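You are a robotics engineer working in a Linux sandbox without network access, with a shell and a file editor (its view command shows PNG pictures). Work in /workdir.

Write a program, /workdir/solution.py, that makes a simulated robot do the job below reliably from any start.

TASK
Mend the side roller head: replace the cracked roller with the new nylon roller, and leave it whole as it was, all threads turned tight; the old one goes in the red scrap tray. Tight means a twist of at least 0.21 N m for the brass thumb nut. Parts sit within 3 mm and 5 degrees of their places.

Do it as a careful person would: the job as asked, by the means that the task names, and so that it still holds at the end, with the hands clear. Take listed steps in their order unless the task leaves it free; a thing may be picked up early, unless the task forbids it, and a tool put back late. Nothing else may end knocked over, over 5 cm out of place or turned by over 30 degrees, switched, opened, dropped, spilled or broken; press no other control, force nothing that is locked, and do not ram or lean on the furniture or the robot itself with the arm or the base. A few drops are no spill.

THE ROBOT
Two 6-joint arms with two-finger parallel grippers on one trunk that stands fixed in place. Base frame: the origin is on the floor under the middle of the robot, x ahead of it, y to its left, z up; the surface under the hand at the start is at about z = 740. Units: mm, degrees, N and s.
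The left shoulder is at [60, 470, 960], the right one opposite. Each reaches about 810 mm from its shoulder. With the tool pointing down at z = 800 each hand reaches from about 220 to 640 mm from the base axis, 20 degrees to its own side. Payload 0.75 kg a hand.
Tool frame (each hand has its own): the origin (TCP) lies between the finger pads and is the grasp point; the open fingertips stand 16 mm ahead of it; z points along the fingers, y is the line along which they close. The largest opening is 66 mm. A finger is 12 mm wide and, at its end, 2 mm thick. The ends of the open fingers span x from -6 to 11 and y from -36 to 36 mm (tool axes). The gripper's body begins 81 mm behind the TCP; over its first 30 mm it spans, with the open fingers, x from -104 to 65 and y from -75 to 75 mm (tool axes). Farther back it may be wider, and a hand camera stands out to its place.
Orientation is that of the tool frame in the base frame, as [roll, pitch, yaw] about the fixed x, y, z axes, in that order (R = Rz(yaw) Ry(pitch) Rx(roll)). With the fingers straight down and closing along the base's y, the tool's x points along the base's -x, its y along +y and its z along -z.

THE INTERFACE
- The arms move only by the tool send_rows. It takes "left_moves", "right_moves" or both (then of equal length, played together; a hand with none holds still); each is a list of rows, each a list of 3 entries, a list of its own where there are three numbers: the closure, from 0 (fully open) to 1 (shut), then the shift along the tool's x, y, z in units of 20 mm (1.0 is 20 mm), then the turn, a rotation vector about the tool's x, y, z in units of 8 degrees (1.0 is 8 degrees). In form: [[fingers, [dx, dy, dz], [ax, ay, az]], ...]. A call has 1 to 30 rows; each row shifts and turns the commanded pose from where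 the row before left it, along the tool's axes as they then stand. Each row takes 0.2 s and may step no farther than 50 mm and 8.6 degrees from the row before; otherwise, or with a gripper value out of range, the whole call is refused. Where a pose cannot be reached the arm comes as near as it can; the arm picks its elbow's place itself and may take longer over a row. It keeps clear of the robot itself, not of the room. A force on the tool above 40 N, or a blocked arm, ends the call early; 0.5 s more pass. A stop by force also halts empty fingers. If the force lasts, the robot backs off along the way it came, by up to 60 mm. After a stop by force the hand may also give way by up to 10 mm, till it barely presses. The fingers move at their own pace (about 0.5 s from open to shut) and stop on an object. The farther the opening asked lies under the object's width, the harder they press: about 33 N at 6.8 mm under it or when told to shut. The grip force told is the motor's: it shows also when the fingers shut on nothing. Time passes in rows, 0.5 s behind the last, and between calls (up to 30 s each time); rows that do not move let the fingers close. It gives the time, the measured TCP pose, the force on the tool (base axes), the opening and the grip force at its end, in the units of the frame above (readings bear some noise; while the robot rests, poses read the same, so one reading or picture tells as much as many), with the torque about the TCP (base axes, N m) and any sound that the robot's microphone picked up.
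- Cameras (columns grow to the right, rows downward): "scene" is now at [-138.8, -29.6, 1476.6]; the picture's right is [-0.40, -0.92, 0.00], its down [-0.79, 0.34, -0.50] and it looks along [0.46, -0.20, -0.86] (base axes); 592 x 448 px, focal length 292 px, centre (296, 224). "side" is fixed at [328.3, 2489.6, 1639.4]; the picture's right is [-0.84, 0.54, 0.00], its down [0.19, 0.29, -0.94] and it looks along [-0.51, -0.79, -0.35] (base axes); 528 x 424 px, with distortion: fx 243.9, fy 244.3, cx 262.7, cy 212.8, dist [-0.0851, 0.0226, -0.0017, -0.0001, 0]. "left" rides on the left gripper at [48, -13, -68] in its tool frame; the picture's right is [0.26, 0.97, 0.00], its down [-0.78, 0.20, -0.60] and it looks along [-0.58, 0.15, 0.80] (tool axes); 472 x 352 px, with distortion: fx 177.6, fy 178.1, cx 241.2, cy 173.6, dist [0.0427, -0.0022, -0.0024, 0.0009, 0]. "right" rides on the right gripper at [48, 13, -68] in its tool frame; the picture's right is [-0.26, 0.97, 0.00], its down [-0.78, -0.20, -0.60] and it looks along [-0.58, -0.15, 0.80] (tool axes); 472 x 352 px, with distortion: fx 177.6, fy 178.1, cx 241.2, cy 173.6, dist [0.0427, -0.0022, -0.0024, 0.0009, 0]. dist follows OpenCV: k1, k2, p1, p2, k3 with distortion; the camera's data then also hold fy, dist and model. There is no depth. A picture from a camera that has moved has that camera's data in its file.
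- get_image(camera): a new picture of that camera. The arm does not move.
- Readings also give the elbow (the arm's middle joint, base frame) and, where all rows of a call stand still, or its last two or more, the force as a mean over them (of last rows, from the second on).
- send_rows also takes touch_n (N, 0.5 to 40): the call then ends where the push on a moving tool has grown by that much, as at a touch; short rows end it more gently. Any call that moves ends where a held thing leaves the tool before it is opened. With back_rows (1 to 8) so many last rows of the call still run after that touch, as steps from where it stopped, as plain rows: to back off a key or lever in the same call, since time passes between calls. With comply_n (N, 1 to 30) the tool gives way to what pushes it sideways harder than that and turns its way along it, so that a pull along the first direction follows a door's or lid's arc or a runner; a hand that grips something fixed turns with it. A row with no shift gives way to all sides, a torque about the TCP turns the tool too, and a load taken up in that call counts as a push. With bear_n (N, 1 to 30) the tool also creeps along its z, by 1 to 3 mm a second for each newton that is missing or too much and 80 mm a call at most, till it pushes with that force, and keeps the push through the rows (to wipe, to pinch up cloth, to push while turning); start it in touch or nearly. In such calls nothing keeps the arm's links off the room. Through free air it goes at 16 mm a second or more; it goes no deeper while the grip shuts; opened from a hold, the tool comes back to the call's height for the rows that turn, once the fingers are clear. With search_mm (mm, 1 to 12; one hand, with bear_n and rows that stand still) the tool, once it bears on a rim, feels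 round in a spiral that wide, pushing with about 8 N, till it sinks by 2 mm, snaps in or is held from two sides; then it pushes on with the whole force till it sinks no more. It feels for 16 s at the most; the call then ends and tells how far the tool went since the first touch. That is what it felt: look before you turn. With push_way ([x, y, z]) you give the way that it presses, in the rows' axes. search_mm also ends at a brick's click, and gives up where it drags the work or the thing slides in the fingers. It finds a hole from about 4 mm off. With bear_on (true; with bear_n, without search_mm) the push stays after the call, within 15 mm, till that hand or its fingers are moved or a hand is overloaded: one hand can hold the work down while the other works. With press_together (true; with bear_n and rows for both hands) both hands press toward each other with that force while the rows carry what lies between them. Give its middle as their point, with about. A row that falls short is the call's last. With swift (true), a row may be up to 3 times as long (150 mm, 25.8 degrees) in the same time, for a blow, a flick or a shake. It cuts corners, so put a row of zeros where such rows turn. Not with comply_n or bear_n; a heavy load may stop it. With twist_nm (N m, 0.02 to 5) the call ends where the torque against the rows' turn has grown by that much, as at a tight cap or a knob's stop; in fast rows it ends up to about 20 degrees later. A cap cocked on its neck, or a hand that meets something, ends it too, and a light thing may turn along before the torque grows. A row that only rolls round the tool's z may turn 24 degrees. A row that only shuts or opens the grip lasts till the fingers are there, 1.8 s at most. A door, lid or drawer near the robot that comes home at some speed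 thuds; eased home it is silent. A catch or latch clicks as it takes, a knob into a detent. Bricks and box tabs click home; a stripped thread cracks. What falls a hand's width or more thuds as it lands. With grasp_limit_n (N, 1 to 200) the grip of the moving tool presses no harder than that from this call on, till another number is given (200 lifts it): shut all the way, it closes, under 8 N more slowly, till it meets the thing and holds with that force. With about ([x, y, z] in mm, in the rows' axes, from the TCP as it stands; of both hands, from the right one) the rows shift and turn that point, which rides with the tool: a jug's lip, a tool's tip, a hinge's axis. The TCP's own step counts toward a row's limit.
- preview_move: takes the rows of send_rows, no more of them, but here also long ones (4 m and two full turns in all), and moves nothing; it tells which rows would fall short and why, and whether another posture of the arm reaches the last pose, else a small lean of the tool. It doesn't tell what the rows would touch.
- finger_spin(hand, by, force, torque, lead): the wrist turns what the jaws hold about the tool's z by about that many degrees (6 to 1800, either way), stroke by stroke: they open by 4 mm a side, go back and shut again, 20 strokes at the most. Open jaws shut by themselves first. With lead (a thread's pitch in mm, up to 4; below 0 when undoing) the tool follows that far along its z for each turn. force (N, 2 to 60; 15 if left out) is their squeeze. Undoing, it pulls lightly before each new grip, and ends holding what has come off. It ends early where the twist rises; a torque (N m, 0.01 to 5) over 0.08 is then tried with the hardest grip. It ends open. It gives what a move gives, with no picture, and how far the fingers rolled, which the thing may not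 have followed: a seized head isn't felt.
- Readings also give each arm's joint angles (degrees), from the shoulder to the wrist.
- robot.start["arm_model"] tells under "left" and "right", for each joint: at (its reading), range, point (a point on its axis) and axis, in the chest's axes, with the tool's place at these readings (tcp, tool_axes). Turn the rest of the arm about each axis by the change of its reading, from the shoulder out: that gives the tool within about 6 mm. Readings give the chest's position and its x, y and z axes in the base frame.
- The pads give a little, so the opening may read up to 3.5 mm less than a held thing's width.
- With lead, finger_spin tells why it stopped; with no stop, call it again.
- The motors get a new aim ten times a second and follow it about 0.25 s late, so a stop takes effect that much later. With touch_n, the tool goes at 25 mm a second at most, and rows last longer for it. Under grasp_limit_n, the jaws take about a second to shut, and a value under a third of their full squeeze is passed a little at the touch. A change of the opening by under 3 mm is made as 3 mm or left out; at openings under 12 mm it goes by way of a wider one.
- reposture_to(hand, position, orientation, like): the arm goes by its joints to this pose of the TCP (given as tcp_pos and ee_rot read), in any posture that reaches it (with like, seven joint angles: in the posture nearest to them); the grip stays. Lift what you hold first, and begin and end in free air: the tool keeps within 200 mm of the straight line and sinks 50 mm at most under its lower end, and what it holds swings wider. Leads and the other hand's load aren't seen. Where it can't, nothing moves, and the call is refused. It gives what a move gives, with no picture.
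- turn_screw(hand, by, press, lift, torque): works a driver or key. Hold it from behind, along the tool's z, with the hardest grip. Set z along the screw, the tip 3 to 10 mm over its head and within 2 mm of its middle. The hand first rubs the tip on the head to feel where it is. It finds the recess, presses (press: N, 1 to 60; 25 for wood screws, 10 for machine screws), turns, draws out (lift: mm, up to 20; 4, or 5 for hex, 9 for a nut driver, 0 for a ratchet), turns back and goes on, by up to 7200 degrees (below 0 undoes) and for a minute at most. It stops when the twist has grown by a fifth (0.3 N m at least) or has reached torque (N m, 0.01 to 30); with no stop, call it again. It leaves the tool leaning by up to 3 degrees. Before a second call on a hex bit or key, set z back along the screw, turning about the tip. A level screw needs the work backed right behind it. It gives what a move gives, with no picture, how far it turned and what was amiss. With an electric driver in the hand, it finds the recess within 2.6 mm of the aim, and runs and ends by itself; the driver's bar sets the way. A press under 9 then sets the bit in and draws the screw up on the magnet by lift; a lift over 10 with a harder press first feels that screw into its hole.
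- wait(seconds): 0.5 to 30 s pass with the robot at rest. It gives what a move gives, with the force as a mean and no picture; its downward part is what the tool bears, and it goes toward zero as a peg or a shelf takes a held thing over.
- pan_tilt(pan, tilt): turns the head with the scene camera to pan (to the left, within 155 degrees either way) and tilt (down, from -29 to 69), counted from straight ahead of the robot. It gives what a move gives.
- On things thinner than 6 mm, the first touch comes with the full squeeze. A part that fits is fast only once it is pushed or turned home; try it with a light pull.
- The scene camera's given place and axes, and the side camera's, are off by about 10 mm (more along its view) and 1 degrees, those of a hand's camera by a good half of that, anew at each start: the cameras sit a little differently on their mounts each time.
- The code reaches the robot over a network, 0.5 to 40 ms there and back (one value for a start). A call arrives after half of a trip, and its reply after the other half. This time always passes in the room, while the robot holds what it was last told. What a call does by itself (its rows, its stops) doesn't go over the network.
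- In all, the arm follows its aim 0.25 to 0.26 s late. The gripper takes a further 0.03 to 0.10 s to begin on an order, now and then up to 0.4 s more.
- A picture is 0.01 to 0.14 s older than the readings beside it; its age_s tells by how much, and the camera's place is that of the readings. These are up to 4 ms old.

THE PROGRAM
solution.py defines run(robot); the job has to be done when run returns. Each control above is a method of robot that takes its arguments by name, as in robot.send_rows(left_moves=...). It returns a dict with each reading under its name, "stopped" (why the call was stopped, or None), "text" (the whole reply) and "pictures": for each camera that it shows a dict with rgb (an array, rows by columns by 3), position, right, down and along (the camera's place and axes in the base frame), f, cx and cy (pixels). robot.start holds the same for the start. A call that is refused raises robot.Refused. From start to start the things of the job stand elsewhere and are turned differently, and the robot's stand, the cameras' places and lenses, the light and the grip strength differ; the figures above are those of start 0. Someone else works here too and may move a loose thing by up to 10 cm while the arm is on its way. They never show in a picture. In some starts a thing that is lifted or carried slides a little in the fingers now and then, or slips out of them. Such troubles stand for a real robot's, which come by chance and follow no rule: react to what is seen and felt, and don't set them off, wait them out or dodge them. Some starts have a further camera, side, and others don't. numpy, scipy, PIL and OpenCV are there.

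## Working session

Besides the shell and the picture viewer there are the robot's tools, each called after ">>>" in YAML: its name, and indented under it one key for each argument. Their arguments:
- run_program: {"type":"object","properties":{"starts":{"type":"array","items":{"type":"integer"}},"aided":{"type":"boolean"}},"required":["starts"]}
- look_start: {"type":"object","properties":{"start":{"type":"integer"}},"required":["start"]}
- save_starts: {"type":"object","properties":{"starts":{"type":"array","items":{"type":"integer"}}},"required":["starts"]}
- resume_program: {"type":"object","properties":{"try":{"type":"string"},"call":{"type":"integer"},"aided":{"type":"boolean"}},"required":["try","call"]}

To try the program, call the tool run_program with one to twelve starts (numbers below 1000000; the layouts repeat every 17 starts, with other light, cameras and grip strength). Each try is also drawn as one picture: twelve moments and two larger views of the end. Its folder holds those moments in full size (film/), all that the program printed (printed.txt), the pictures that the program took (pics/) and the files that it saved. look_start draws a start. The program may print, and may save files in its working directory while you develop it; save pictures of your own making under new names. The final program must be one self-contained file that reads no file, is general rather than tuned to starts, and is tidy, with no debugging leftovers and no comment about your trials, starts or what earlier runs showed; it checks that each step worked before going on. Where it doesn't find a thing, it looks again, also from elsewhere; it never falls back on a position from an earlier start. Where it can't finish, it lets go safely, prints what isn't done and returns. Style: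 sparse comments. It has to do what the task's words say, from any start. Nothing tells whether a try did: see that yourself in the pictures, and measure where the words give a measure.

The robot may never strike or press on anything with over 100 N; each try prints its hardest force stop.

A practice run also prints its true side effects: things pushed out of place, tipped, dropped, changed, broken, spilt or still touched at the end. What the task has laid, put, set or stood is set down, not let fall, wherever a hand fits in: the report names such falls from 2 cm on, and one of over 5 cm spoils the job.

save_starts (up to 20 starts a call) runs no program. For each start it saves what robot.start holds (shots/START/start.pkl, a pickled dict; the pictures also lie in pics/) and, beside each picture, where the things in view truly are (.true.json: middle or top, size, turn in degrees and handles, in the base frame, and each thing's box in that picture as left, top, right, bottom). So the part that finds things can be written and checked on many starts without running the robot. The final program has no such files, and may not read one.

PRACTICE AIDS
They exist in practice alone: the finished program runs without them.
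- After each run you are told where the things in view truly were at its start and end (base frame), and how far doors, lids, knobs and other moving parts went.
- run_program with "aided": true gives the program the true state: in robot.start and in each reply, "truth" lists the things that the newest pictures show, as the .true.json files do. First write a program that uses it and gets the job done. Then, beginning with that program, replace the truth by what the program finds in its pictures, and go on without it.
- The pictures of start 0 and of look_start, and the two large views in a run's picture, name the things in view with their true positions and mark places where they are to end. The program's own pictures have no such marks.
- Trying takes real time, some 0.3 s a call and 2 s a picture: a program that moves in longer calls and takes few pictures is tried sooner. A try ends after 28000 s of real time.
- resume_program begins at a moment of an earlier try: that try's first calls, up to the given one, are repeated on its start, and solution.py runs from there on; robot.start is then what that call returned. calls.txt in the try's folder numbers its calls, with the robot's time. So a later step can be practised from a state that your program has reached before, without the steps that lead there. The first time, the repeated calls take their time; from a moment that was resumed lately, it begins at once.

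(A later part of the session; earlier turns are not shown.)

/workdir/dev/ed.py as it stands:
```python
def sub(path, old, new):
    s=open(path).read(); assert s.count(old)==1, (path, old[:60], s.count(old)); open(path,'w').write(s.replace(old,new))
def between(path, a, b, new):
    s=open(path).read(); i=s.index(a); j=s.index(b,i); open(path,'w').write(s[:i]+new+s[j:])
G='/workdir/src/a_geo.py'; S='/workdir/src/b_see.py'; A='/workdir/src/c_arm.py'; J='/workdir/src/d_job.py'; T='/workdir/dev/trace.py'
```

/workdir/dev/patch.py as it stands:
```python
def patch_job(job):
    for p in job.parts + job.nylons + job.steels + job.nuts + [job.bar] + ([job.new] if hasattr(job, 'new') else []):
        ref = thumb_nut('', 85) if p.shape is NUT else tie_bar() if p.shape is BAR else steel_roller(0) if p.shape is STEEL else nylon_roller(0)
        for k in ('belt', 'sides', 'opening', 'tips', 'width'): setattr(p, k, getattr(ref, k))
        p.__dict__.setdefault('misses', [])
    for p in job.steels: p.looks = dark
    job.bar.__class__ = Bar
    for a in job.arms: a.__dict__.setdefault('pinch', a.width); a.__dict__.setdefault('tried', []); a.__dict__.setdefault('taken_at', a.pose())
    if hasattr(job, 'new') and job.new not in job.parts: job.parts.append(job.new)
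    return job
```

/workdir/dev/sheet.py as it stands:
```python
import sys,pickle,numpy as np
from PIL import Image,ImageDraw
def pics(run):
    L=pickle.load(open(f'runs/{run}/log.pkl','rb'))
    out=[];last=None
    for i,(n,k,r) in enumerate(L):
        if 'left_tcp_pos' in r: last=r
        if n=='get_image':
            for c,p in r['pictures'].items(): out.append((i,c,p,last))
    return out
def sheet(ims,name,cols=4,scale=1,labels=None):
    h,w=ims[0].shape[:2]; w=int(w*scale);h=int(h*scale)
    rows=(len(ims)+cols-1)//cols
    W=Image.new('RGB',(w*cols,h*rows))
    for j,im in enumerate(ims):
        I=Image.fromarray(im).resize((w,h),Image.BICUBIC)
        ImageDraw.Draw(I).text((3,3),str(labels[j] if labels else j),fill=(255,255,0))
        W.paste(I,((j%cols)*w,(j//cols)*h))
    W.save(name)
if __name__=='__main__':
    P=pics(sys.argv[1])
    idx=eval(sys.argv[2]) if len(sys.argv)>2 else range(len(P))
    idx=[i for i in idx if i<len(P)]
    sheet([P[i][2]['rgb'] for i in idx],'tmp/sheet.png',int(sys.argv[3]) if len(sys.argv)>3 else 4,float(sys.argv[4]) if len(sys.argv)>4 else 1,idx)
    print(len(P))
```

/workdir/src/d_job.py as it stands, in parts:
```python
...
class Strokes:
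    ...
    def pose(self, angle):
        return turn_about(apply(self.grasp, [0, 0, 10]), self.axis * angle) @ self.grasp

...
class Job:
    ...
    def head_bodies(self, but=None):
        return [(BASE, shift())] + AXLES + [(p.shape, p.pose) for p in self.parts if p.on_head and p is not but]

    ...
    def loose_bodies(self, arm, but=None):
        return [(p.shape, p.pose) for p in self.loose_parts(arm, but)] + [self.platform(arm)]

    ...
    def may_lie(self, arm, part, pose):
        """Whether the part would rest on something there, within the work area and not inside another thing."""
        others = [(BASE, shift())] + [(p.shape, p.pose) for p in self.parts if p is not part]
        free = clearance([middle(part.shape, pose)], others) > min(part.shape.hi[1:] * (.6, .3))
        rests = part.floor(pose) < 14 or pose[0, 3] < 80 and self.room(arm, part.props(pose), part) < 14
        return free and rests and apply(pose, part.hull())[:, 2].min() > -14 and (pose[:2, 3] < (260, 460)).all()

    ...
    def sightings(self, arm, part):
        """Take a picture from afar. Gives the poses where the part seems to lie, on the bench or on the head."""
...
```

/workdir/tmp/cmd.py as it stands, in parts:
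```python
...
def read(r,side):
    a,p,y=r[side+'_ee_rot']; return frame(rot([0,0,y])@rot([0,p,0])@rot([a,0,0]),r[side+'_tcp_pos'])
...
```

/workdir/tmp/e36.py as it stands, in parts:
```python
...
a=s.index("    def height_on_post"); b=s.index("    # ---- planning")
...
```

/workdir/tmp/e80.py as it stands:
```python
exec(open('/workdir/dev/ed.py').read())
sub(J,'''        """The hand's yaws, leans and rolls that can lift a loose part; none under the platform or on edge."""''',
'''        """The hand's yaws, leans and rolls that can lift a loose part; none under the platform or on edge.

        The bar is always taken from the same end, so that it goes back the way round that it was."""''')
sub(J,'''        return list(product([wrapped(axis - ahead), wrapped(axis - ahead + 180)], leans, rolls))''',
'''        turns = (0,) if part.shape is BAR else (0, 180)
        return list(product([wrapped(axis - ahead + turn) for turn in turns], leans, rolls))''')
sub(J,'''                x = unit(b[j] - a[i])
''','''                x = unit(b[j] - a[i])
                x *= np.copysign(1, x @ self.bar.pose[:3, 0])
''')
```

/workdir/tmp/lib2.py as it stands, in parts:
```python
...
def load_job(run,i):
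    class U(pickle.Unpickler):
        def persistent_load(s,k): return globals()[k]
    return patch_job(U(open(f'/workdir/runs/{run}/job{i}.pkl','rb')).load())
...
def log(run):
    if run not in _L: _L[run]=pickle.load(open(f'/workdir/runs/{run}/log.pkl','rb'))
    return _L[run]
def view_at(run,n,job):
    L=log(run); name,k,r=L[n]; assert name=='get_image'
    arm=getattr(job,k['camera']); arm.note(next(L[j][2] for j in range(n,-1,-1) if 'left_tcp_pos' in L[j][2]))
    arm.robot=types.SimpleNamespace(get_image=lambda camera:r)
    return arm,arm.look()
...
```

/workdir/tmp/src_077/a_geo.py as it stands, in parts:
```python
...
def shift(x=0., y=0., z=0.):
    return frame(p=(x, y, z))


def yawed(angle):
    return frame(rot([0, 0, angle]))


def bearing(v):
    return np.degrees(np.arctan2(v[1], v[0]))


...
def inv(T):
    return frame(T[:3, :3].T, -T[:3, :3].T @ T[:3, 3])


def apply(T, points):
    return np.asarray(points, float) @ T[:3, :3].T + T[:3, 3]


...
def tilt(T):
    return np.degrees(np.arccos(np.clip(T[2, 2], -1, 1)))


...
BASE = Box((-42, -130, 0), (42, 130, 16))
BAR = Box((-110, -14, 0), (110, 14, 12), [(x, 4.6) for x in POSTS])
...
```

```bash
cd /workdir; cat dev/pz.py; cat tmp/lib2.py; cat src/b_see.py | sed -n 1,276p
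```

```text
import sys,glob,cv2,numpy as np
# pz.py cols scale run:call ...
cols=int(sys.argv[1]); sc=float(sys.argv[2]); ims=[]
for a in sys.argv[3:]:
    run,n=a.split(':'); fs=sorted(glob.glob(f'runs/{run}/pics/*.png'),key=lambda f:int(f.split('/')[-1].split('_')[0]))
    f=fs[int(n)] if n.startswith('-') else next(f for f in fs if int(f.split('/')[-1].split('_')[0])>=int(n))
    im=cv2.resize(cv2.imread(f),(int(472*sc),int(352*sc)),interpolation=cv2.INTER_AREA); cv2.putText(im,run[-3:]+' '+f.split('/')[-1][:-4],(4,16),0,.5,(0,255,255),2); ims.append(im)
while len(ims)%cols: ims.append(ims[0]*0)
cv2.imwrite('tmp/sheet.png',np.vstack([np.hstack(ims[i:i+cols]) for i in range(0,len(ims),cols)]))
import sys,pickle,types,time,glob,copy
exec(''.join(open(f).read() for f in sorted(glob.glob('/workdir/src/*.py'))))
np.set_printoptions(precision=2,suppress=True,linewidth=200)
sys.path.insert(0,'/workdir/dev')
from sheet import sheet
def load_job(run,i):
    class U(pickle.Unpickler):
        def persistent_load(s,k): return globals()[k]
    return patch_job(U(open(f'/workdir/runs/{run}/job{i}.pkl','rb')).load())
_L={}
exec(open('/workdir/dev/patch.py').read())
def log(run):
    if run not in _L: _L[run]=pickle.load(open(f'/workdir/runs/{run}/log.pkl','rb'))
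    return _L[run]
def view_at(run,n,job):
    L=log(run); name,k,r=L[n]; assert name=='get_image'
    arm=getattr(job,k['camera']); arm.note(next(L[j][2] for j in range(n,-1,-1) if 'left_tcp_pos' in L[j][2]))
    arm.robot=types.SimpleNamespace(get_image=lambda camera:r)
    return arm,arm.look()
def draw(view,uv=None,agrees=None,scale=3,box=None):
    img=cv2.resize(view.rgb,None,fx=scale,fy=scale,interpolation=cv2.INTER_CUBIC)
    if uv is not None:
        for i,(u,v) in enumerate(uv): cv2.circle(img,(int(round((u+.5)*scale-.5)),int(round((v+.5)*scale-.5))),1,(0,255,0) if agrees is None or agrees[i] else (255,0,0),-1)
    if box is not None: img=img[box[1]*scale:box[3]*scale,box[0]*scale:box[2]*scale]
    return np.ascontiguousarray(img)
import json
def pic_view(run,n,job,width=66):
    f=glob.glob(f'/workdir/runs/{run}/pics/{n:03d}_*.png')[0]; side=f.split('_')[-1][:-4]
    p=json.load(open(f[:-3]+'json')); p['rgb']=cv2.imread(f)[...,::-1].copy()
    arm=getattr(job,side); arm.width=width; arm.robot=types.SimpleNamespace(get_image=lambda camera:{'pictures':{side:p}})
    return arm


# ---------------------------------------------------------------- pictures

def finger_edges(width):
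    """The straight edges of both fingers in the tool frame: [finger, edge, end, xyz]."""
    inner, outer = np.array([-1.65, -.07, 16]), np.array([8.05, 1.99, 16])
    a, b = np.array([-.372, .103, -1]), np.array([.197, .433, -1])
    edges = np.array([(inner + 45 * a, inner + 1.5 * a), ((-.2, -.06, 16), (6.6, 0, 16)),
                      (outer + 1.5 * b, outer + 22 * b)]) + [0, width / 2, 0]
    return np.array([edges * [1, -1, 1], edges])


class View:
    def __init__(self, picture, width):
        self.rgb, self.width = picture['rgb'], width
        self.read = from_axes([picture[k] for k in ('right', 'down', 'along')], picture['position'])
        self.focal = np.array([picture['f'], picture.get('fy', picture['f'])])
        self.centre = np.array([picture['cx'], picture['cy']])
        self.lens = np.array(picture.get('dist', np.zeros(5)), float)
        self.image = cv2.GaussianBlur(self.rgb.astype(np.float32), (0, 0), .7)
        soft = cv2.GaussianBlur(self.image, (0, 0), 1.2)
        self.gx, self.gy = cv2.Sobel(soft, -1, 1, 0) / 8, cv2.Sobel(soft, -1, 0, 1) / 8
        self.size = np.array(self.rgb.shape[1::-1])
        self.hidden = np.zeros(self.rgb.shape[:2], bool)

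    def distort(self, x):
        k1, k2, p1, p2, k3 = self.lens
        a, b = x[..., 0], x[..., 1]
        r2 = np.minimum(a * a + b * b, 6)
        g = 1 + r2 * (k1 + r2 * (k2 + r2 * k3))
        return np.stack([a * g + 2 * p1 * a * b + p2 * (r2 + 2 * a * a),
                         b * g + 2 * p2 * a * b + p1 * (r2 + 2 * b * b)], -1)

    def pixels(self, points):
        return self.distort(points[..., :2] / np.maximum(points[..., 2:], 1e-3)) * self.focal + self.centre

    def rays(self, uv):
        x = goal = (np.asarray(uv, float) - self.centre) / self.focal
        for _ in range(8):
            x = x + goal - self.distort(x)
        return unit(np.concatenate([x, np.ones_like(x[..., :1])], -1))

    def colours(self, uv):
        return np.stack([map_coordinates(self.image[..., c], [uv[..., 1], uv[..., 0]], order=1, mode='nearest')
                         for c in range(3)], -1)

    def index(self, uv):
        u = np.clip(np.round(uv), 0, self.size - 1).astype(int)
        return u[..., 1], u[..., 0]

    def inside(self, uv):
        return ((uv > 3) & (uv < self.size - 4)).all(-1)

    def shows(self, uv):
        return self.inside(uv) & ~self.hidden[self.index(uv)]

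    def hide_fingers(self, mount):
        mask = np.zeros(self.hidden.shape, np.uint8)
        t = np.linspace(0, 1, 20)[:, None]
        for side, ((a1, a0), _, (b0, b1)) in zip((-1, 1), finger_edges(self.width)):
            rim = np.vstack([b0 + (2.6 - 2.675 * t) * (b1 - b0), a0 + (1.735 * t - .035) * (a1 - a0)])
            uv = self.pixels(apply(inv(mount), rim))
            far = [uv[-1] + 3 * (uv[-1] - uv[-6]), [uv[0, 0] + side * 900, 1500], uv[0] + 8 * (uv[0] - uv[6])]
            cv2.fillPoly(mask, [np.clip(np.vstack([uv, far]), -5000, 5000).round().astype(np.int32)], 1)
        self.hidden = cv2.dilate(mask, np.ones((7, 7), np.uint8)) > 0

    def hide_edges(self, uv):
        mask = np.zeros(self.hidden.shape, np.uint8)
        mask[self.index(uv)] = 1
        self.hidden |= cv2.dilate(mask, np.ones((5, 5), np.uint8)) > 0

    def edges_near(self, uv, normals, reach):
        """Offset along each normal to the likeliest edge, and that edge's strength."""
        s = np.arange(-reach - 1.5, reach + 1.51, .5)
        line = self.colours(uv[:, None] + s[:, None] * normals[:, None])
        d, s = np.linalg.norm(line[:, 2:] - line[:, :-2], axis=2), s[2:-2]
        peaks = (d[:, 1:-1] >= d[:, :-2]) & (d[:, 1:-1] > d[:, 2:])
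        score = np.where(peaks, np.sqrt(d[:, 1:-1]) * np.exp(-.5 * (s / reach) ** 2), 0)
        i, j = np.arange(len(uv)), score.argmax(1)
        a, b, c = d[i, j], d[i, j + 1], d[i, j + 2]
        fine = .25 * np.clip((a - c) / np.minimum(a - 2 * b + c, -1e-6), -1, 1)
        return s[j] + fine, np.where(peaks.any(1), b, 0)

    def best_slide(self, uv, normals, reach, patches=None):
        """The shift of an outline, in pixels, that lays it best on the picture's edges, and how well.

        Given patches of the right colour, it has to lie around one of these."""
        steps = np.arange(-reach, reach + 1, 2)
        slides = np.stack(np.meshgrid(steps, steps), -1).reshape(-1, 2)
        keep = slice(None, None, 1 + len(uv) // 150)
        at, nx, ny = self.index(uv[keep] + slides[:, None]), normals[keep, :1], normals[keep, 1:]
        gx, gy = self.gx[at], self.gy[at]
        across, along = np.linalg.norm(gx * nx + gy * ny, axis=2), np.linalg.norm(gx * ny - gy * nx, axis=2)
        score = (np.clip(across - along, 0, 5) * ~self.hidden[at]).mean(1)
        if patches is not None:
            centre = (uv.max(0) + uv.min(0)) / 2
            inner, outer = (patches[self.index(centre + k * (uv[keep] - centre) + slides[:, None])] for k in (.6, 1.4))
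            score *= inner.mean(1) * (1 - outer.mean(1) / 2)
        return slides[score.argmax()], score.max()

    def on_plane(self, T, uv, z):
        """Where the pixels' rays meet the height z of a frame whose pose in the camera is T."""
        eye, rays = inv(T)[:3, 3], self.rays(uv) @ T[:3, :3]
        return eye + rays * (z - eye[2]) / np.minimum(rays[..., 2:], -1e-3)

    def blobs(self, test, least):
        """The pixels of each patch whose colour passes the test, largest first."""
        mask = test(*self.image.transpose(2, 0, 1) + 5) & ~self.hidden
        n, labels, stats, _ = cv2.connectedComponentsWithStats(mask.astype(np.uint8))
        large = sorted((i for i in range(1, n) if stats[i, 4] >= least), key=lambda i: -stats[i, 4])
        return [np.argwhere(labels == i)[:, ::-1] for i in large]

    def patches(self, test):
        """Where the colour, taken against the picture's cast and the brightness around, stands out and passes."""
        cast = np.median(self.image[~self.hidden], 0) + 5
        around = cv2.medianBlur(self.rgb, 71).mean(2, keepdims=True) + 5
        tint = ((self.image + 5) / (cast / cast.mean() * around)).transpose(2, 0, 1)
        return test(*tint) & (abs(tint - 1).max(0) > .1)

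    @cached_property
    def specks(self):
        """The middles of the small spots that are darker than a whole ring around them."""
        light, found = self.image.mean(2) + 10, False
        for r in (3, 5, 8, 13):
            ring = cv2.circle(np.zeros((2 * r + 1, 2 * r + 1), np.uint8), (r, r), r, 1)
            found = found | (cv2.blur(light, (r // 4 * 2 + 1,) * 2) < .88 * cv2.erode(light, ring))
        return cv2.connectedComponentsWithStats((found & ~self.hidden).astype(np.uint8))[3][1:]

    def holes_seen(self, T, covers):
        """For each hole of the bar, at pose T, that is in plain view: whether it shows as a speck."""
        points = apply(T, [(x, 0, BAR.hi[2] * (inv(T)[2, 3] > 0)) for x in POSTS])
        plain = (points[:, 2] > 20) & (abs(unit(points) @ T[:3, 2]) > .3) & self.shows(self.pixels(points))
        points = points[plain & ~covered(points, covers)]
        near = np.linalg.norm(self.pixels(points)[:, None] - self.specks, axis=2).min(1, initial=99)
        return near < 1.5 + 3 * self.focal[0] / points[:, 2]


def silhouette(T, bodies):
    """Points and tangents, in the camera, of the edges that bodies (shape, pose) in frame T show."""
    placed = [(shape, T @ pose) for shape, pose in bodies]
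    lines = [(shape.outline(inv(pose)[:3, 3]), pose) for shape, pose in placed]
    edges = np.vstack([np.c_[apply(pose, p), t @ pose[:3, :3].T] for (p, t), pose in lines])
    return edges[~covered(edges[:, :3], placed)]


def outline(view, T, bodies, covers=()):
    """The bodies' edge points that the picture shows, with their pixels and normals.

    Covers (shape, pose in the camera) only hide."""
    edges = silhouette(T, bodies)
    points = edges[:, :3]
    keep = (points[:, 2] > .45 * np.linalg.norm(points, axis=1)) & view.shows(view.pixels(points))
    points, tangents = np.hsplit(edges[keep & ~covered(points, covers)], 2)
    uv = view.pixels(points)
    t = unit(view.pixels(points + .05 * tangents) - uv)
    return apply(inv(T), points), uv, np.c_[-t[:, 1], t[:, 0]]


def covered(points, placed):
    far, hidden = np.linalg.norm(points, axis=1), np.zeros(len(points), bool)
    for shape, pose in placed:
        hidden |= shape.hit(inv(pose)[:3, 3], unit(points) @ pose[:3, :3], .3) < far - .3
    return hidden


def slopes(view, T, points, normals):
    """How far each edge point moves along its normal for a unit twist of its frame."""
    uv = view.pixels(apply(T, points))
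    return np.stack([((view.pixels(apply(T @ twist(d), points)) - uv) * normals).sum(1) * 100
                     for d in np.eye(6) / 100], 1)


class Fit:
    """A pose fitted to a picture's edges, from a guess T whose own twist has covariance cov."""

    def __init__(self, view, T, cov, bodies, covers=(), slide=0, reaches=(6, 4, 3, 2, 2)):
        self.x, self.T, self.cov, self.quality, self.count = np.zeros(6), T, cov, 0., 0
        self.uv = self.agrees = None
        prior = np.linalg.inv(cov)
        for reach in ((0,) if slide else ()) + reaches:
            points, uv, normals = outline(view, self.T, bodies, covers)
            if len(uv) < 25:
                self.quality = 0.
                return
            if reach:
                offset, strength = view.edges_near(uv, normals, reach)
            else:
                offset, strength = normals @ view.best_slide(uv, normals, slide)[0], np.full(len(uv), 15.)
            J, step, scale = slopes(view, self.T, points, normals), np.zeros(6), reach or 6
            for n in range(8):
                miss = (offset - J @ step) / (scale / (4 if n > 1 else 2)) if reach else 0
                weight = np.clip(strength / 15, 0, 1) / (1 + miss ** 2) ** 2 / (scale / 2) ** 2
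                info = J.T @ (J * weight[:, None]) + prior
                step = np.linalg.solve(info, J.T @ (weight * offset) - prior @ self.x)
            self.T = self.T @ twist(step)
            self.x = untwist(inv(T) @ self.T)
        self.cov, self.count = np.linalg.inv(info), len(uv)
        self.uv, self.agrees = uv, (abs(offset - J @ step) < .8) & (strength > 5)
        self.quality, self.evidence = self.agrees.mean(), (self.agrees * np.minimum(strength, 60) - 5).sum()
        self.surprise = np.sqrt(self.x @ prior @ self.x)


def find_mount(views, given):
    """The camera's true pose in the tool frame, from the dark fingers at several openings."""
    t = np.linspace(0, 1, 25)[:, None, None, None]

    def edge_points(view, mount):
        edges = finger_edges(view.width)
        points = edges[:, :, 0] + t * (edges[:, :, 1] - edges[:, :, 0])
        uv = view.pixels(apply(inv(mount), points))
        d = unit(uv[-1] - uv[0]) * [[[1]], [[-1]]]
        normals = np.broadcast_to(np.stack([-d[..., 1], d[..., 0]], -1), uv.shape)
        keep = view.inside(uv)
        keep[np.arange(25) % 4 > 0, :, 1] = False
        return points[keep], uv[keep], normals[keep]

    grid = np.mgrid[-12:12.1:1.2, -12:12.1:1.2, -18:22:2.5].reshape(3, -1).T
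    score = 0
    for view in views:
        points, _, normals = edge_points(view, given)
        uv = view.pixels(apply(inv(given), points) - grid[:, None])
        light = np.log(view.image.mean(2) + 15)
        score += np.clip(light[view.index(uv + 3 * normals)] - light[view.index(uv - 3 * normals)], 0, .5).mean(1)
    mount = given @ frame(p=grid[score.argmax()])
    for reach in (6, 4, 3, 2, 2):
        J, offset, strength = [], [], []
        for view in views:
            points, uv, normals = edge_points(view, mount)
            o, s = view.edges_near(uv, normals, reach)
            at = uv + o[:, None] * normals
            outward = view.colours(at + 1.5 * normals).sum(1) > view.colours(at - 1.5 * normals).sum(1)
            J.append(slopes(view, inv(mount), points, normals))
            offset.append(o)
            strength.append(s * outward)
        J, offset, strength, step = np.vstack(J), np.concatenate(offset), np.concatenate(strength), np.zeros(6)
        for _ in range(10):
            weight = np.clip(strength / 25, 0, 1) / (1 + ((offset - J @ step) / (reach / 4)) ** 2) ** 2
            step = np.linalg.solve(J.T @ (J * weight[:, None]) + .05 * np.eye(6), J.T @ (weight * offset))
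        mount = inv(twist(step)) @ mount
    return twist([0, .15, 0, 0, -.25, .12]) @ mount, np.mean((abs(offset - J @ step) < .5) & (strength > 5))


def tints(view, uv):
    """The colours inside an outline, against the picture's cast and the brightness around the outline."""
    hull = cv2.convexHull(uv.astype(np.float32))[:, 0]
    centre = (hull.max(0) + hull.min(0)) / 2
    cast = np.median(view.image[~view.hidden], 0) + 5
    around = np.median(view.colours(hull + 7 * unit(hull - centre))) + 5
    inside = np.vstack([centre + share * (hull - centre) for share in (.55, .7, .85)])
    return (view.colours(inside) + 5) / (cast / cast.mean() * around)


def distinct(shape, scored):
    """The best of the scored poses, one for each place."""
    best = []
    for _, pose in sorted(scored, key=lambda entry: -entry[0]):
        if all(np.linalg.norm(middle(shape, pose - other)) > 15 for other in best):
            best.append(pose)
    return best


def sweep(view, T, shape, patches, nodes, covers):
    """The likeliest poses of a shape: its outline is slid over the picture around each of the nodes."""
    found = []
    for node in nodes:
        point = middle(shape, node)
        seen = apply(T, point)
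        if seen[2] < .5 * np.linalg.norm(seen) or not view.shows(view.pixels(seen)):
            continue
        bodies = [(shape, shift())]
        _, uv, normals = outline(view, T @ node, bodies, covers)
        if len(uv) > .4 * len(silhouette(T @ node, bodies)):
            slide, score = view.best_slide(uv, normals, int(30 * view.focal[0] / seen[2]) + 1, patches)
            found.append((score, shift(*view.on_plane(T, view.pixels(seen) + slide, point[2]) - point) @ node))
    return distinct(shape, found)[:16]
```

```bash
cd /workdir/runs/077_start93; python - <<'E'
import cv2,numpy as np
ims=[cv2.resize(cv2.imread(f'v{n}.jpg'),(708,528)) for n in (200,202,204,208)]
cv2.imwrite('/workdir/tmp/sheet.png',np.vstack([np.hstack(ims[:2]),np.hstack(ims[2:])]))
E
```

```text
(no output)
```

View /workdir/tmp/sheet.png

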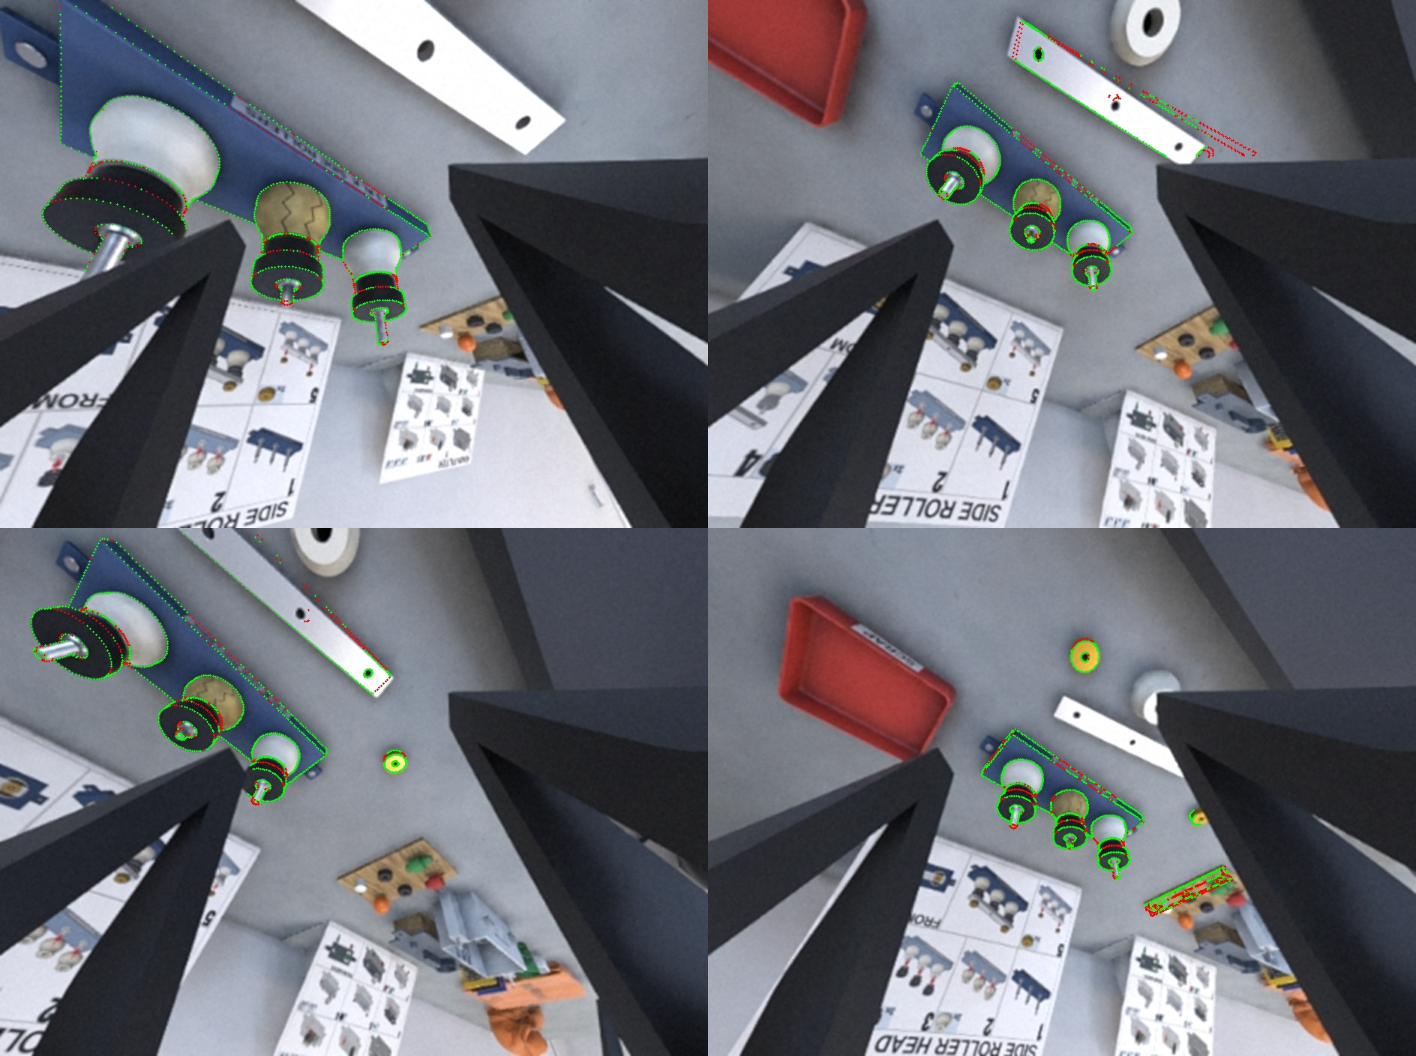

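```bash
cd /workdir; cat > tmp/w93.py <<'E'
exec(open('/workdir/tmp/lib2.py').read())
run='077_start93'
for n in (202,204,208,210):
    job=load_job(run,'4_190'); job.bar.on_head=False; job.bar.pose=shift(-72,2)@yawed(-90)
    arm,view=view_at(run,n,job); arm.load=None
    t=log(run)[n][2]['truth']; t=t if isinstance(t,list) else t['things']
    print(n,'believed new',job.new.pose[:3,3],'true',[apply(inv(arm.head),a['centre']).round() for a in t if 'nylon' in a['name'] and a['centre'][2]<770])
    print('  ',[(p[:3,3].round(),round(tilt(p)),round(bearing(p[:,0]))) for p in job.sightings(arm,job.bar)])
E
python tmp/w93.py
cat > tmp/e81.py <<'E'
exec(open('/workdir/dev/ed.py').read())
sub(J,'''not inside another thing."""
        others = [(BASE, shift())] + [(p.shape, p.pose) for p in self.parts if p is not part]
''','''not inside another thing.

        The heavy bar may have knocked a loose part away and taken its place."""
        others = self.head_bodies(part) + ([] if part.shape is BAR else self.loose_bodies(arm, part))
''')
E
python tmp/e81.py; python tmp/w93.py
```

```text
202 believed new [-146.98  -19.01    1.96] true [array([-189.,  -20.,   21.])]
   [(array([-136.,   -4.,   49.]), 28, -74)]
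204 believed new [-146.98  -19.01    1.96] true [array([-189.,  -20.,   21.])]
   [(array([-144.,    1.,   50.]), 26, -85)]
208 believed new [-146.98  -19.01    1.96] true [array([-189.,  -20.,   21.])]
   []
210 believed new [-146.98  -19.01    1.96] true [array([-189.,  -20.,   21.])]
   []
202 believed new [-146.98  -19.01    1.96] true [array([-189.,  -20.,   21.])]
   [(array([-136.,   -4.,   49.]), 28, -74)]
204 believed new [-146.98  -19.01    1.96] true [array([-189.,  -20.,   21.])]
   [(array([-135.,    0.,   15.]), 7, -80), (array([-140.,    1.,   33.]), 20, -83), (array([-144.,    1.,   50.]), 26, -85)]
208 believed new [-146.98  -19.01    1.96] true [array([-189.,  -20.,   21.])]
   []
210 believed new [-146.98  -19.01    1.96] true [array([-189.,  -20.,   21.])]
   []
```

```bash
cd /workdir; cp tmp/src_077/d_job.py src/d_job.py; python tmp/e80.py; sed -n '/checkpoint 2_83 call/,/checkpoint 2_139 call/p' runs/077_start94/out.txt | grep -E "spot|sight|pose_on|FAILED" | cut -c1-200 | head -40; echo; sed -n '/checkpoint 2_229 call/,/checkpoint 3 call/p' runs/077_start94/out.txt | grep -E "spot|sight|any_|shove|pick_up|FAILED" | cut -c1-200 | head -40
```

```text
[89 t=178 r=167] pose_on_post L view left thumb nut -> None part q0.37 n107 x[ 0.1  0.3  0.1 -0.4 -0.  -0. ] | part q0.34 n107 x[ 1.3  1.1 -0.4 -0.8  2.4  0. ] | part q0.33 n107 x[ 1.3  1.4  0.8 -2.8 
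[91 t=180 r=168] pose_on_post L view left thumb nut -> None part q0.37 n100 x[ 1.7  1.2  1.3 -1.7 -2.  -0. ] | part q0.37 n111 x[ 0.3 -0.   1.1  1.9 -1.  -0. ] | part q0.34 n106 x[0.2 0.1 2.4 0.  0.  
[93 t=183 r=170]  spot L left thumb nut [ 0.2 87.8  0. ] fit_any_way -> False [ 0.2 87.8  0. ] tilt0 TRUE [108. 113.  16.]t90 
[95 t=185 r=223]  sightings L left thumb nut -> ([111.3 110.6  13. ]) tilt90 TRUE [108. 113.  16.]t90 part q0.95 n63 x[ 0.7  0.4 -0.3  0.2  1.2  0. ] | part q0.84 n109 x[ -6.1 -11.8  -1.6   0.5  -0.9 
[97 t=214 r=236]  spot L left thumb nut [111.3 110.6  13. ] fit_any_way -> True [93.4 99.7 14.7] tilt90 TRUE [108. 113.  16.]t90 part q0.62 n106 x[-4.6 -1.5  1.8  0.1 -1.3 -2.4] | part q0.59 n111 x[-1
[100 t=220 r=244]    spot L left thumb nut [93.4 99.7 14.7] fit_part -> True [ 91.3 104.9  12.9] tilt90 TRUE [108. 113.  16.]t90 part q0.71 n107 x[ 0.6  5.7 -1.8 -0.2 -0.1  1.3]
[108 t=233 r=260]  spot L left thumb nut [ 71.7 157.9  12.9] fit_any_way -> True [ 84.2 166.8  17.6] tilt90 TRUE [ 88. 163.  17.]t90 part q0.87 n107 x[-0.6 -5.   3.6  0.2 -0.  -1.4] | part q0.87 n107 
[111 t=238 r=266]    spot L left thumb nut [ 84.2 166.8  17.6] fit_part -> False [ 84.2 166.8  17.6] tilt90 TRUE [ 88. 163.  17.]t90 part q0.32 n113 x[-1.3 -1.3 -2.9  0.1 -0.9  0.2]
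[113 t=241 r=270]  spot L left thumb nut [ 84.2 166.8  17.6] fit_any_way -> True [ 83.9 166.9  16.9] tilt90 TRUE [ 88. 163.  17.]t90 part q0.86 n106 x[-8.   0.8 -1.5 -0.  -0.5 -2.7] | part q0.74 n109 
[116 t=246 r=274]    spot L left thumb nut [ 83.9 166.9  16.9] fit_part -> False [ 83.9 166.9  16.9] tilt90 TRUE [ 88. 163.  17.]t90 part q0.32 n114 x[-1.4 -1.7 -2.   0.1 -0.5 -0.8]
[118 t=250 r=327]  sightings L left thumb nut -> ([ 77.1 150.   13.8]) tilt90 TRUE [ 88. 163.  17.]t90 part q0.74 n98 x[ 0.7 -3.5 -1.8  0.3  0.4 -2.6] | part q0.71 n62 x[-8.3 -3.9 -3.6  0.  -0.1 -0. ]
[120 t=274 r=378]  sightings L left thumb nut -> ([ 89.8 170.6  12.7] [ 77.2 154.7  12.2]) tilt90 tilt90 TRUE [ 88. 163.  17.]t90 part q0.68 n99 x[-0.   1.4 -0.4  0.1  0.2 -1.4] | part q0.68 n99 x[-0.
[122 t=298 r=459]  sightings L left thumb nut -> ([ 90.2 164.1  16.9] [129.8 383.5  12.4]) tilt90 tilt35 TRUE [ 88. 163.  17.]t90 part q1.00 n49 x[ 0.7  1.3  1.4  0.1  0.1 -0. ] | part q0.83 n109 x[-6
[124 t=326 r=476]  spot L left thumb nut [129.8 383.5  12.4] fit_any_way -> False [ 83.9 166.9  16.9] tilt90 TRUE [ 88. 163.  17.]t90 part q0.42 n109 x[ 1.3  4.9  0.5 -0.1  0.2 -0.5] | part q0.42 n109
[126 t=331 r=506]  sightings L left thumb nut -> ([ 92.7 161.2  15.5]) tilt90 TRUE [ 88. 163.  17.]t90 part q0.93 n109 x[-2.6 -2.  -0.5  0.1  0.1 -3.8] | part q0.91 n107 x[-1.3  2.2  0.9 -0.1 -0.6 -3.
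[128 t=356 r=544]  sightings L left thumb nut -> ([ 73.4 152.5  14.7] [ 96.1 159.3  11.8]) tilt90 tilt90 TRUE [ 88. 163.  17.]t90 part q0.88 n191 x[ 0.3  0.2  2.7 -0.1 -0.5  0. ] | part q0.82 n115 x[-
[130 t=378 r=614]  sightings L left thumb nut -> ()  TRUE [ 88. 163.  17.]t90 part q0.97 n176 x[ 0.9  0.1 -2.5 -1.3  0.1  0. ] | part q0.73 n79 x[ 2.7 -4.6 -1.5 -0.   0.3  2.1] | part q0.73 n55 x[-10.
[133 t=404 r=671]  sightings R left thumb nut -> ()  TRUE [ 76. 165.  15.]t90 part q0.59 n27 x[-0.9 -0.8 -0.6  0.  -0.1  0.5] | part q0.00 n46 x[ 1.1 -0.  -0.1  0.   0.  -0. ] | part q0.00 n46 x[ 1.1 
[135 t=429 r=737]  sightings R left thumb nut -> ()  TRUE [ 75. 166.  14.]t90 part q0.73 n108 x[13.3 -2.4 -0.5  0.1  0.8 -4. ] | part q0.69 n109 x[ 2.6  5.2 -3.5 -0.2 -0.1  0.4] | part q0.66 n98 x[ 1.
[137 t=456 r=795]  sightings R left thumb nut -> ()  TRUE [ 75. 166.  14.]t90 part q0.00 n32 x[ 1.  -0.  -0.1  0.   0.  -0. ] | part q0.00 n32 x[ 1.  -0.  -0.1  0.   0.  -0. ] | part q0.00 n38 x[-1.8 
[139 t=483 r=848]  sightings R left thumb nut -> ()  TRUE [ 75. 166.  14.]t90 part q0.58 n106 x[-5.8  3.8  0.1 -0.2 -0.2  1. ] | part q0.44 n107 x[-4.6 -4.3 -1.5  0.3  0.2 -1.8] | part q0.43 n96 x[ 4.
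[139 t=483 r=848] FAILED TRY: the left thumb nut is not to be seen

[240 t=1088 r=1823]  spot L left thumb nut [ 84.6 166.8  16.1] fit_any_way -> True [ 84.4 166.9  16.2] tilt90 TRUE [ 87. 163.  16.]t90 part q0.88 n106 x[-8.5  1.3  0.1 -0.  -0.2 -3.1] | part q0.71 n10
[240 t=1088 r=1823]  any_grip left thumb nut L -> (L (-20.53 27 0)) 
[243 t=1093 r=1825]    spot L left thumb nut [ 84.4 166.9  16.2] fit_part -> False [ 84.4 166.9  16.2] tilt90 TRUE [ 87. 163.  16.]t90 part q0.33 n114 x[-1.4 -1.1 -1.8  0.  -0.4 -1.7]
[243 t=1093 r=1825]  pick_up L left thumb nut (-20.53 27 0) -> False tcp[ 86.4 162.3  64.9] w49.7 F[-0.9, 0.2, 0.8] tw0.02
[245 t=1096 r=1828]  spot L left thumb nut [ 84.4 166.9  16.2] fit_any_way -> True [ 74.1 153.3  15.9] tilt90 TRUE [ 87. 163.  16.]t90 part q0.91 n106 x[-8.3  0.9 -0.3 -0.  -0.2 -2.8] | part q0.72 n10
[245 t=1096 r=1830]  any_grip left thumb nut L -> None 
[245 t=1096 r=1830]   any_hold left thumb nut -> (L (0 297.16 -15)) 
[248 t=1105 r=1835]    spot L left thumb nut [ 74.1 153.3  15.9] fit_part -> True [ 75.4 151.4  15.8] tilt90 TRUE [ 87. 163.  16.]t90 part q0.85 n113 x[-0.1 -2.3 -0.1  0.1  1.3 -0.5]
[254 t=1115 r=1842]  shove left thumb nut -> None
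[256 t=1122 r=1847]  spot L left thumb nut [ 57.8 207.3  15.8] fit_any_way -> True [ 54.4 221.   12.7] tilt90 TRUE [ 64. 232.  16.]t90 part q0.76 n106 x[ 3.3 13.2 -3.1 -0.5 -0.7 -3.1] | part q0.75 n10
[256 t=1122 r=1847]  any_grip left thumb nut L -> (L (55.08 15 0)) 
[259 t=1127 r=1850]    spot L left thumb nut [ 54.4 221.   12.7] fit_part -> True [ 51.5 220.9  17.6] tilt90 TRUE [ 64. 232.  16.]t90 part q0.73 n107 x[-2.8  1.2  4.8 -0.   0.2  1.5]
[264 t=1132 r=1853]  pick_up L left thumb nut (55.08 15 0) -> True tcp[ 54.9 224.5  47.1] w29.0 load[ 48.5 221.6  38.5] tilt[-110.9  -11.1] F[1.4, -1.5, -3.0] tw-0.00
[272 t=1146 r=1864]  spot L left thumb nut [-108.5  206.4   16.4] fit_any_way -> True [-101.   205.9   17.7] tilt90 TRUE [-94. 201.  16.]t90 part q0.85 n107 x[-0.3  7.4  1.5 -0.3 -0.2 -1.1] | part q0.
[272 t=1146 r=1865]  any_grip left thumb nut L -> (L (-51.83 -27 0)) 
[275 t=1151 r=1867]    spot L left thumb nut [-101.   205.9   17.7] fit_part -> True [-100.3  204.1   18.1] tilt90 TRUE [-94. 201.  16.]t90 part q0.95 n88 x[ 1.7  0.9  0.4 -0.   0.2 -0.1] | part q0.95
[280 t=1156 r=1871]  pick_up L left thumb nut (-51.83 -27 0) -> True tcp[-101.2  189.6   53.2] w28.5 load[-99.1 205.4  43.5] tilt[   3.  -120.5] F[1.1, -1.8, -3.3] tw-0.02
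[288 t=1181 r=1909]  spot L left thumb nut [-112.3  202.     3.7] fit_any_way -> True [-112.9  201.9    1.3] tilt0 TRUE [-106.  206.    9.]t0 part q1.00 n41 x[-0.2  0.3 -1.4  0.3  0.   0. ] | part q0.
```

```bash
cd /workdir; sed -n '/checkpoint 8 call/,/checkpoint 8_348 call/p' runs/077_start90/out.txt | grep -E "spot|sight|any_|shove|pick_up|pose_on|FAILED" | cut -c1-200 | head -50
```

```text
[262 t=516 r=543]  spot R steel roller [-109.6   20.7    0.1] fit_any_way -> True [-109.1   17.9    0.3] tilt0 TRUE [-18.  93.  76.]t0 [-126.   22.   13.]t0 [-16. -77.  76.]t0 part q0.81 n167 x[-0.6  
[265 t=520 r=546]   spot R steel roller [-109.1   17.9    0.3] fit_part -> False [-109.1   17.9    0.3] tilt0 TRUE [-18.  93.  76.]t0 [-94. -57.  13.]t0 [-16. -77.  76.]t0 part q0.01 n158 x[-6.7  4.8 
[265 t=520 r=546] pick_up R steel roller (0 8 0) -> False tcp[-111.2   16.9   64.2] w66.0 F[0.7, 0.8, 1.3] tw0.01
[267 t=523 r=549]  spot R steel roller [-109.1   17.9    0.3] fit_any_way -> False [-109.1   17.9    0.3] tilt0 TRUE [-18.  93.  76.]t0 [-94. -57.  13.]t0 [-16. -77.  76.]t0 part q0.10 n174 x[ 7.8  7.
[269 t=526 r=592]  sightings R steel roller -> ([-76.6 -64.4  -0.4] [ -68.4 -232.6   18.4] [ -76.2 -308.2   20. ]) tilt0 tilt77 tilt77 TRUE [-18.  93.  76.]t0 [-94. -57.  13.]t0 [-16. -77.  76.]t0 par
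[271 t=547 r=604]  spot R steel roller [-76.6 -64.4  -0.4] fit_any_way -> True [-76.1 -64.1  -0.1] tilt0 TRUE [-94. -57.  13.]t0 [-16. -77.  76.]t0 part q0.93 n98 x[-0.4  0.5 -0.6 -0.3 -0.2 -0. ] | pa
[274 t=551 r=609]   spot R steel roller [-76.1 -64.1  -0.1] fit_part -> False [-76.1 -64.1  -0.1] tilt0 TRUE [-18.  93.  76.]t0 [-94. -57.  13.]t0 [-16. -77.  76.]t0 part q0.82 n97 x[-0.6  0.4 -0.4 -0
[274 t=551 r=609] pick_up R steel roller (-25 16 0) -> False tcp[-78.5 -65.4  63.3] w66.0 F[1.3, 0.2, 2.1] tw-0.04
[276 t=554 r=613]  spot R steel roller [-76.1 -64.1  -0.1] fit_any_way -> True [-75.7 -63.9  -0.5] tilt0 TRUE [-94. -57.  13.]t0 [-16. -77.  76.]t0 part q0.91 n97 x[-0.5  0.5 -0.4 -0.3 -0.2  0. ] | pa
[279 t=558 r=618]   spot R steel roller [-75.7 -63.9  -0.5] fit_part -> False [-75.7 -63.9  -0.5] tilt0 TRUE [-18.  93.  76.]t0 [-94. -57.  13.]t0 [-16. -77.  76.]t0 part q0.82 n97 x[-0.5  0.4 -0.5 -0
[279 t=558 r=618] pick_up R steel roller (-25 16 0) -> False tcp[-77.  -64.3  63. ] w66.0 F[0.2, -0.4, 1.3] tw-0.03
[281 t=561 r=642]  sightings R steel roller -> ([-77.1 -64.3   0.6] [ -19.9 -191.    23.6]) tilt0 tilt77 TRUE [-18.  93.  76.]t0 [-94. -57.  13.]t0 [-16. -77.  76.]t0 part q0.99 n174 x[-0.1 -0.4  0.5 
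[283 t=581 r=654]  spot R steel roller [ -19.9 -191.    23.6] fit_any_way -> False [-75.7 -63.9  -0.5] tilt0 TRUE [-94. -57.  13.]t0 [-16. -77.  76.]t0 part q0.97 n147 x[-0.5  0.4 -0.4  0.7  0.7 -0. ]
[285 t=585 r=698]  sightings R steel roller -> ([-76.8 -64.2  -0.3] [ -12.7 -181.9   18.3] [ -56.5 -274.9   20.9]) tilt0 tilt77 tilt77 TRUE [-18.  93.  76.]t0 [-94. -57.  13.]t0 [-16. -77.  76.]t0 par
[287 t=604 r=710]  spot R steel roller [ -12.7 -181.9   18.3] fit_any_way -> False [-75.7 -63.9  -0.5] tilt0 TRUE [-94. -57.  13.]t0 [-16. -77.  76.]t0 part q0.98 n139 x[-0.4  0.5 -0.1  0.6  0.7 -0. ]
[289 t=607 r=714]  spot R steel roller [ -56.5 -274.9   20.9] fit_any_way -> False [-75.7 -63.9  -0.5] tilt0 TRUE [-94. -57.  13.]t0 [-16. -77.  76.]t0 part q1.00 n201 x[ 0.2 -0.8 -0.3 -0.2 -0.1  0.3]
[291 t=610 r=719]  spot R steel roller [ -19.4 -131.6   37.3] fit_any_way -> False [-75.7 -63.9  -0.5] tilt0 TRUE [-94. -57.  13.]t0 [-16. -77.  76.]t0 part q0.94 n173 x[-0.4  0.9  0.   1.   0.7 -0. ]
[293 t=614 r=762]  sightings R steel roller -> ([-76.4 -64.6  -1.2] [-276.3  104.3   20.8] [-276.3  151.    20.7]) tilt0 tilt77 tilt77 TRUE [-18.  93.  75.]t0 [-94. -57.  13.]t0 [-16. -77.  76.]t0 par
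[295 t=634 r=775]  spot R steel roller [-276.3  104.3   20.8] fit_any_way -> False [-75.7 -63.9  -0.5] tilt0 TRUE [-18.  93.  75.]t0 [-94. -57.  12.]t0 part q1.00 n73 x[-0.2  0.   0.5 -0.1  0.5 -0. ]
[297 t=636 r=780]  spot R steel roller [-276.3  151.    20.7] fit_any_way -> False [-75.7 -63.9  -0.5] tilt0 TRUE [-18.  93.  75.]t0 [-94. -58.  12.]t0 
[299 t=639 r=785]  spot R steel roller [-276.3  193.7   21. ] fit_any_way -> False [-75.7 -63.9  -0.5] tilt0 TRUE [-18.  93.  75.]t0 [-94. -58.  12.]t0 
[301 t=644 r=811]  sightings R steel roller -> ()  TRUE [-18.  93.  75.]t0 [-94. -57.  12.]t0 [-16. -77.  75.]t0 part q0.60 n193 x[ 0.4 -2.6  2.4  0.   1.2  8.1] | part q0.59 n199 x[-7.2  2.4 -1.7 -0.
[303 t=663 r=858]  sightings R steel roller -> ()  TRUE [-18.  93.  75.]t0 [-94. -58.  12.]t0 [-16. -77.  75.]t0 part q0.94 n177 x[-0.8 -0.8  1.4  0.8  0.1  0. ] | part q0.84 n101 x[-3.8  0.8 -0.6 -0.
[305 t=683 r=884]  sightings R steel roller -> ([-77.7 -65.1   0.8]) tilt0 TRUE [-94. -58.  12.]t0 [-16. -77.  75.]t0 part q0.94 n100 x[ 1.1  0.2  0.7  0.5  0.7 -0. ] | part q0.73 n305 x[-0.5 -0.7  0.
[307 t=702 r=936]  sightings R steel roller -> ([-276.7  246.3   20.5] [-276.7  295.1   20.3] [-260.9  205.6   17.8]) tilt77 tilt77 tilt77 TRUE [-18.  93.  75.]t0 [-94. -58.  12.]t0 part q0.91 n93 x[ 
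[309 t=723 r=948]  spot R steel roller [-276.7  246.3   20.5] fit_any_way -> False [-75.7 -63.9  -0.5] tilt0 TRUE [-18.  93.  75.]t0 [-94. -58.  12.]t0 
[311 t=725 r=951]  spot R steel roller [-276.7  295.1   20.3] fit_any_way -> False [-75.7 -63.9  -0.5] tilt0 TRUE [-94. -58.  12.]t0 
[313 t=730 r=955]  spot R steel roller [-260.9  205.6   17.8] fit_any_way -> False [-75.7 -63.9  -0.5] tilt0 TRUE [-94. -58.  12.]t0 part q0.07 n195 x[-10.4  -4.9  -6.    0.3  -1.5   1. ] | part q0.07
[316 t=739 r=1003]  sightings L steel roller -> ([-76.  -64.3  -2.3] [ 73.7 339.8  17.4] [  7.3 157.7  22.2]) tilt0 tilt77 tilt77 TRUE [-88. -69.  15.]t0 part q0.96 n100 x[-1.4  2.2 -2.2  0.3 -0.1 -0.
[318 t=762 r=1015]  spot L steel roller [ 73.7 339.8  17.4] fit_any_way -> False [-75.7 -63.9  -0.5] tilt0 TRUE  part q0.20 n195 x[-12.3  10.1  -4.5  -0.7  -0.7   2.3] | part q0.18 n191 x[ 9.9  4.7 -1
[321 t=772 r=1023]  spot R steel roller [  7.3 157.7  22.2] fit_any_way -> False [-75.7 -63.9  -0.5] tilt0 TRUE [-18.  92.  75.]t0 [-94. -58.  12.]t0 [-16. -78.  75.]t0 part q0.32 n159 x[ 2.3 -0.  -0.
[323 t=779 r=1054]  sightings R steel roller -> ([  -7.8 -376.6   19.4]) tilt83 TRUE  part q0.54 n195 x[-1.   2.  -0.6 -0.1  5.8  0. ] | part q0.54 n195 x[-1.   2.  -0.6 -0.1  5.8  0. ] | part q0.45 n
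[325 t=796 r=1061]  spot R steel roller [  -7.8 -376.6   19.4] fit_any_way -> False [-75.7 -63.9  -0.5] tilt0 TRUE  part q0.44 n195 x[ 1.9  5.9  3.8 -0.4 -6.4 -0.2] | part q0.14 n182 x[ 6.9  6.7 -4.6 
[328 t=802 r=1090]  sightings L steel roller -> ()  TRUE  part q0.71 n198 x[-11.6  -6.1  -3.3   0.4  -4.8  -0.2] | part q0.69 n199 x[11.   5.8  0.3 -0.4 -4.2 -0.4] | part q0.69 n199 x[11.   5.8  0.3 -
[328 t=802 r=1090] FAILED TRY: the steel roller is not to be seen
[335 t=824 r=1101] pose_on_post R view steel roller -> None part q0.24 n161 x[-0.1  0.2 -0.8  0.   0.  -0. ] | part q0.20 n188 x[ 0.  -0.3  0.1  1.2  5.8 -0. ] | part q0.18 n175 x[-0.1 -0.2 -2.1  0.2 
[337 t=826 r=1104] pose_on_post R view steel roller -> None part q0.35 n190 x[-0.1 -1.  -2.1  0.9  6.8 -0. ] | part q0.31 n156 x[ 0.   0.  -0.8  0.1 -0.2 -0. ] | part q0.25 n188 x[ 0.1 -0.4  1.2 -2.3 
[339 t=829 r=1108]  spot R steel roller [-75.7 -63.9  -0.5] fit_any_way -> True [-75.7 -63.9  -0.6] tilt0 TRUE [-94. -58.  12.]t0 [-16. -77.  75.]t0 part q0.93 n97 x[-0.5  0.3 -0.3 -0.5 -0.2 -0. ] | p
[342 t=833 r=1111]   spot R steel roller [-75.7 -63.9  -0.6] fit_part -> True [-76.8 -64.    0.5] tilt0 TRUE [-18.  93.  75.]t0 [-94. -58.  12.]t0 [-16. -77.  75.]t0 part q0.78 n97 x[-0.7  0.5 -0.5 -0
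[347 t=839 r=1116] pick_up R steel roller (-25 16 0) -> True tcp[-82.5 -66.1  47.9] w43.6 load[-77.5 -65.4  24.9] tilt[-0.1 -1. ] F[1.3, 0.0, -5.4] tw0.00
[348 t=841 r=1116] FAILED TRY: test drop
```

```bash
cd /workdir; python - <<'E'
import cv2,numpy as np
ims=[cv2.resize(cv2.imread(f'runs/077_start{s}/v{n:03d}.jpg'),(708,528)) for s,n in ((90,271),(90,274),(94,108),(94,111))]
cv2.imwrite('/workdir/tmp/sheet.png',np.vstack([np.hstack(ims[:2]),np.hstack(ims[2:])]))
E
```

```text
(no output)
```

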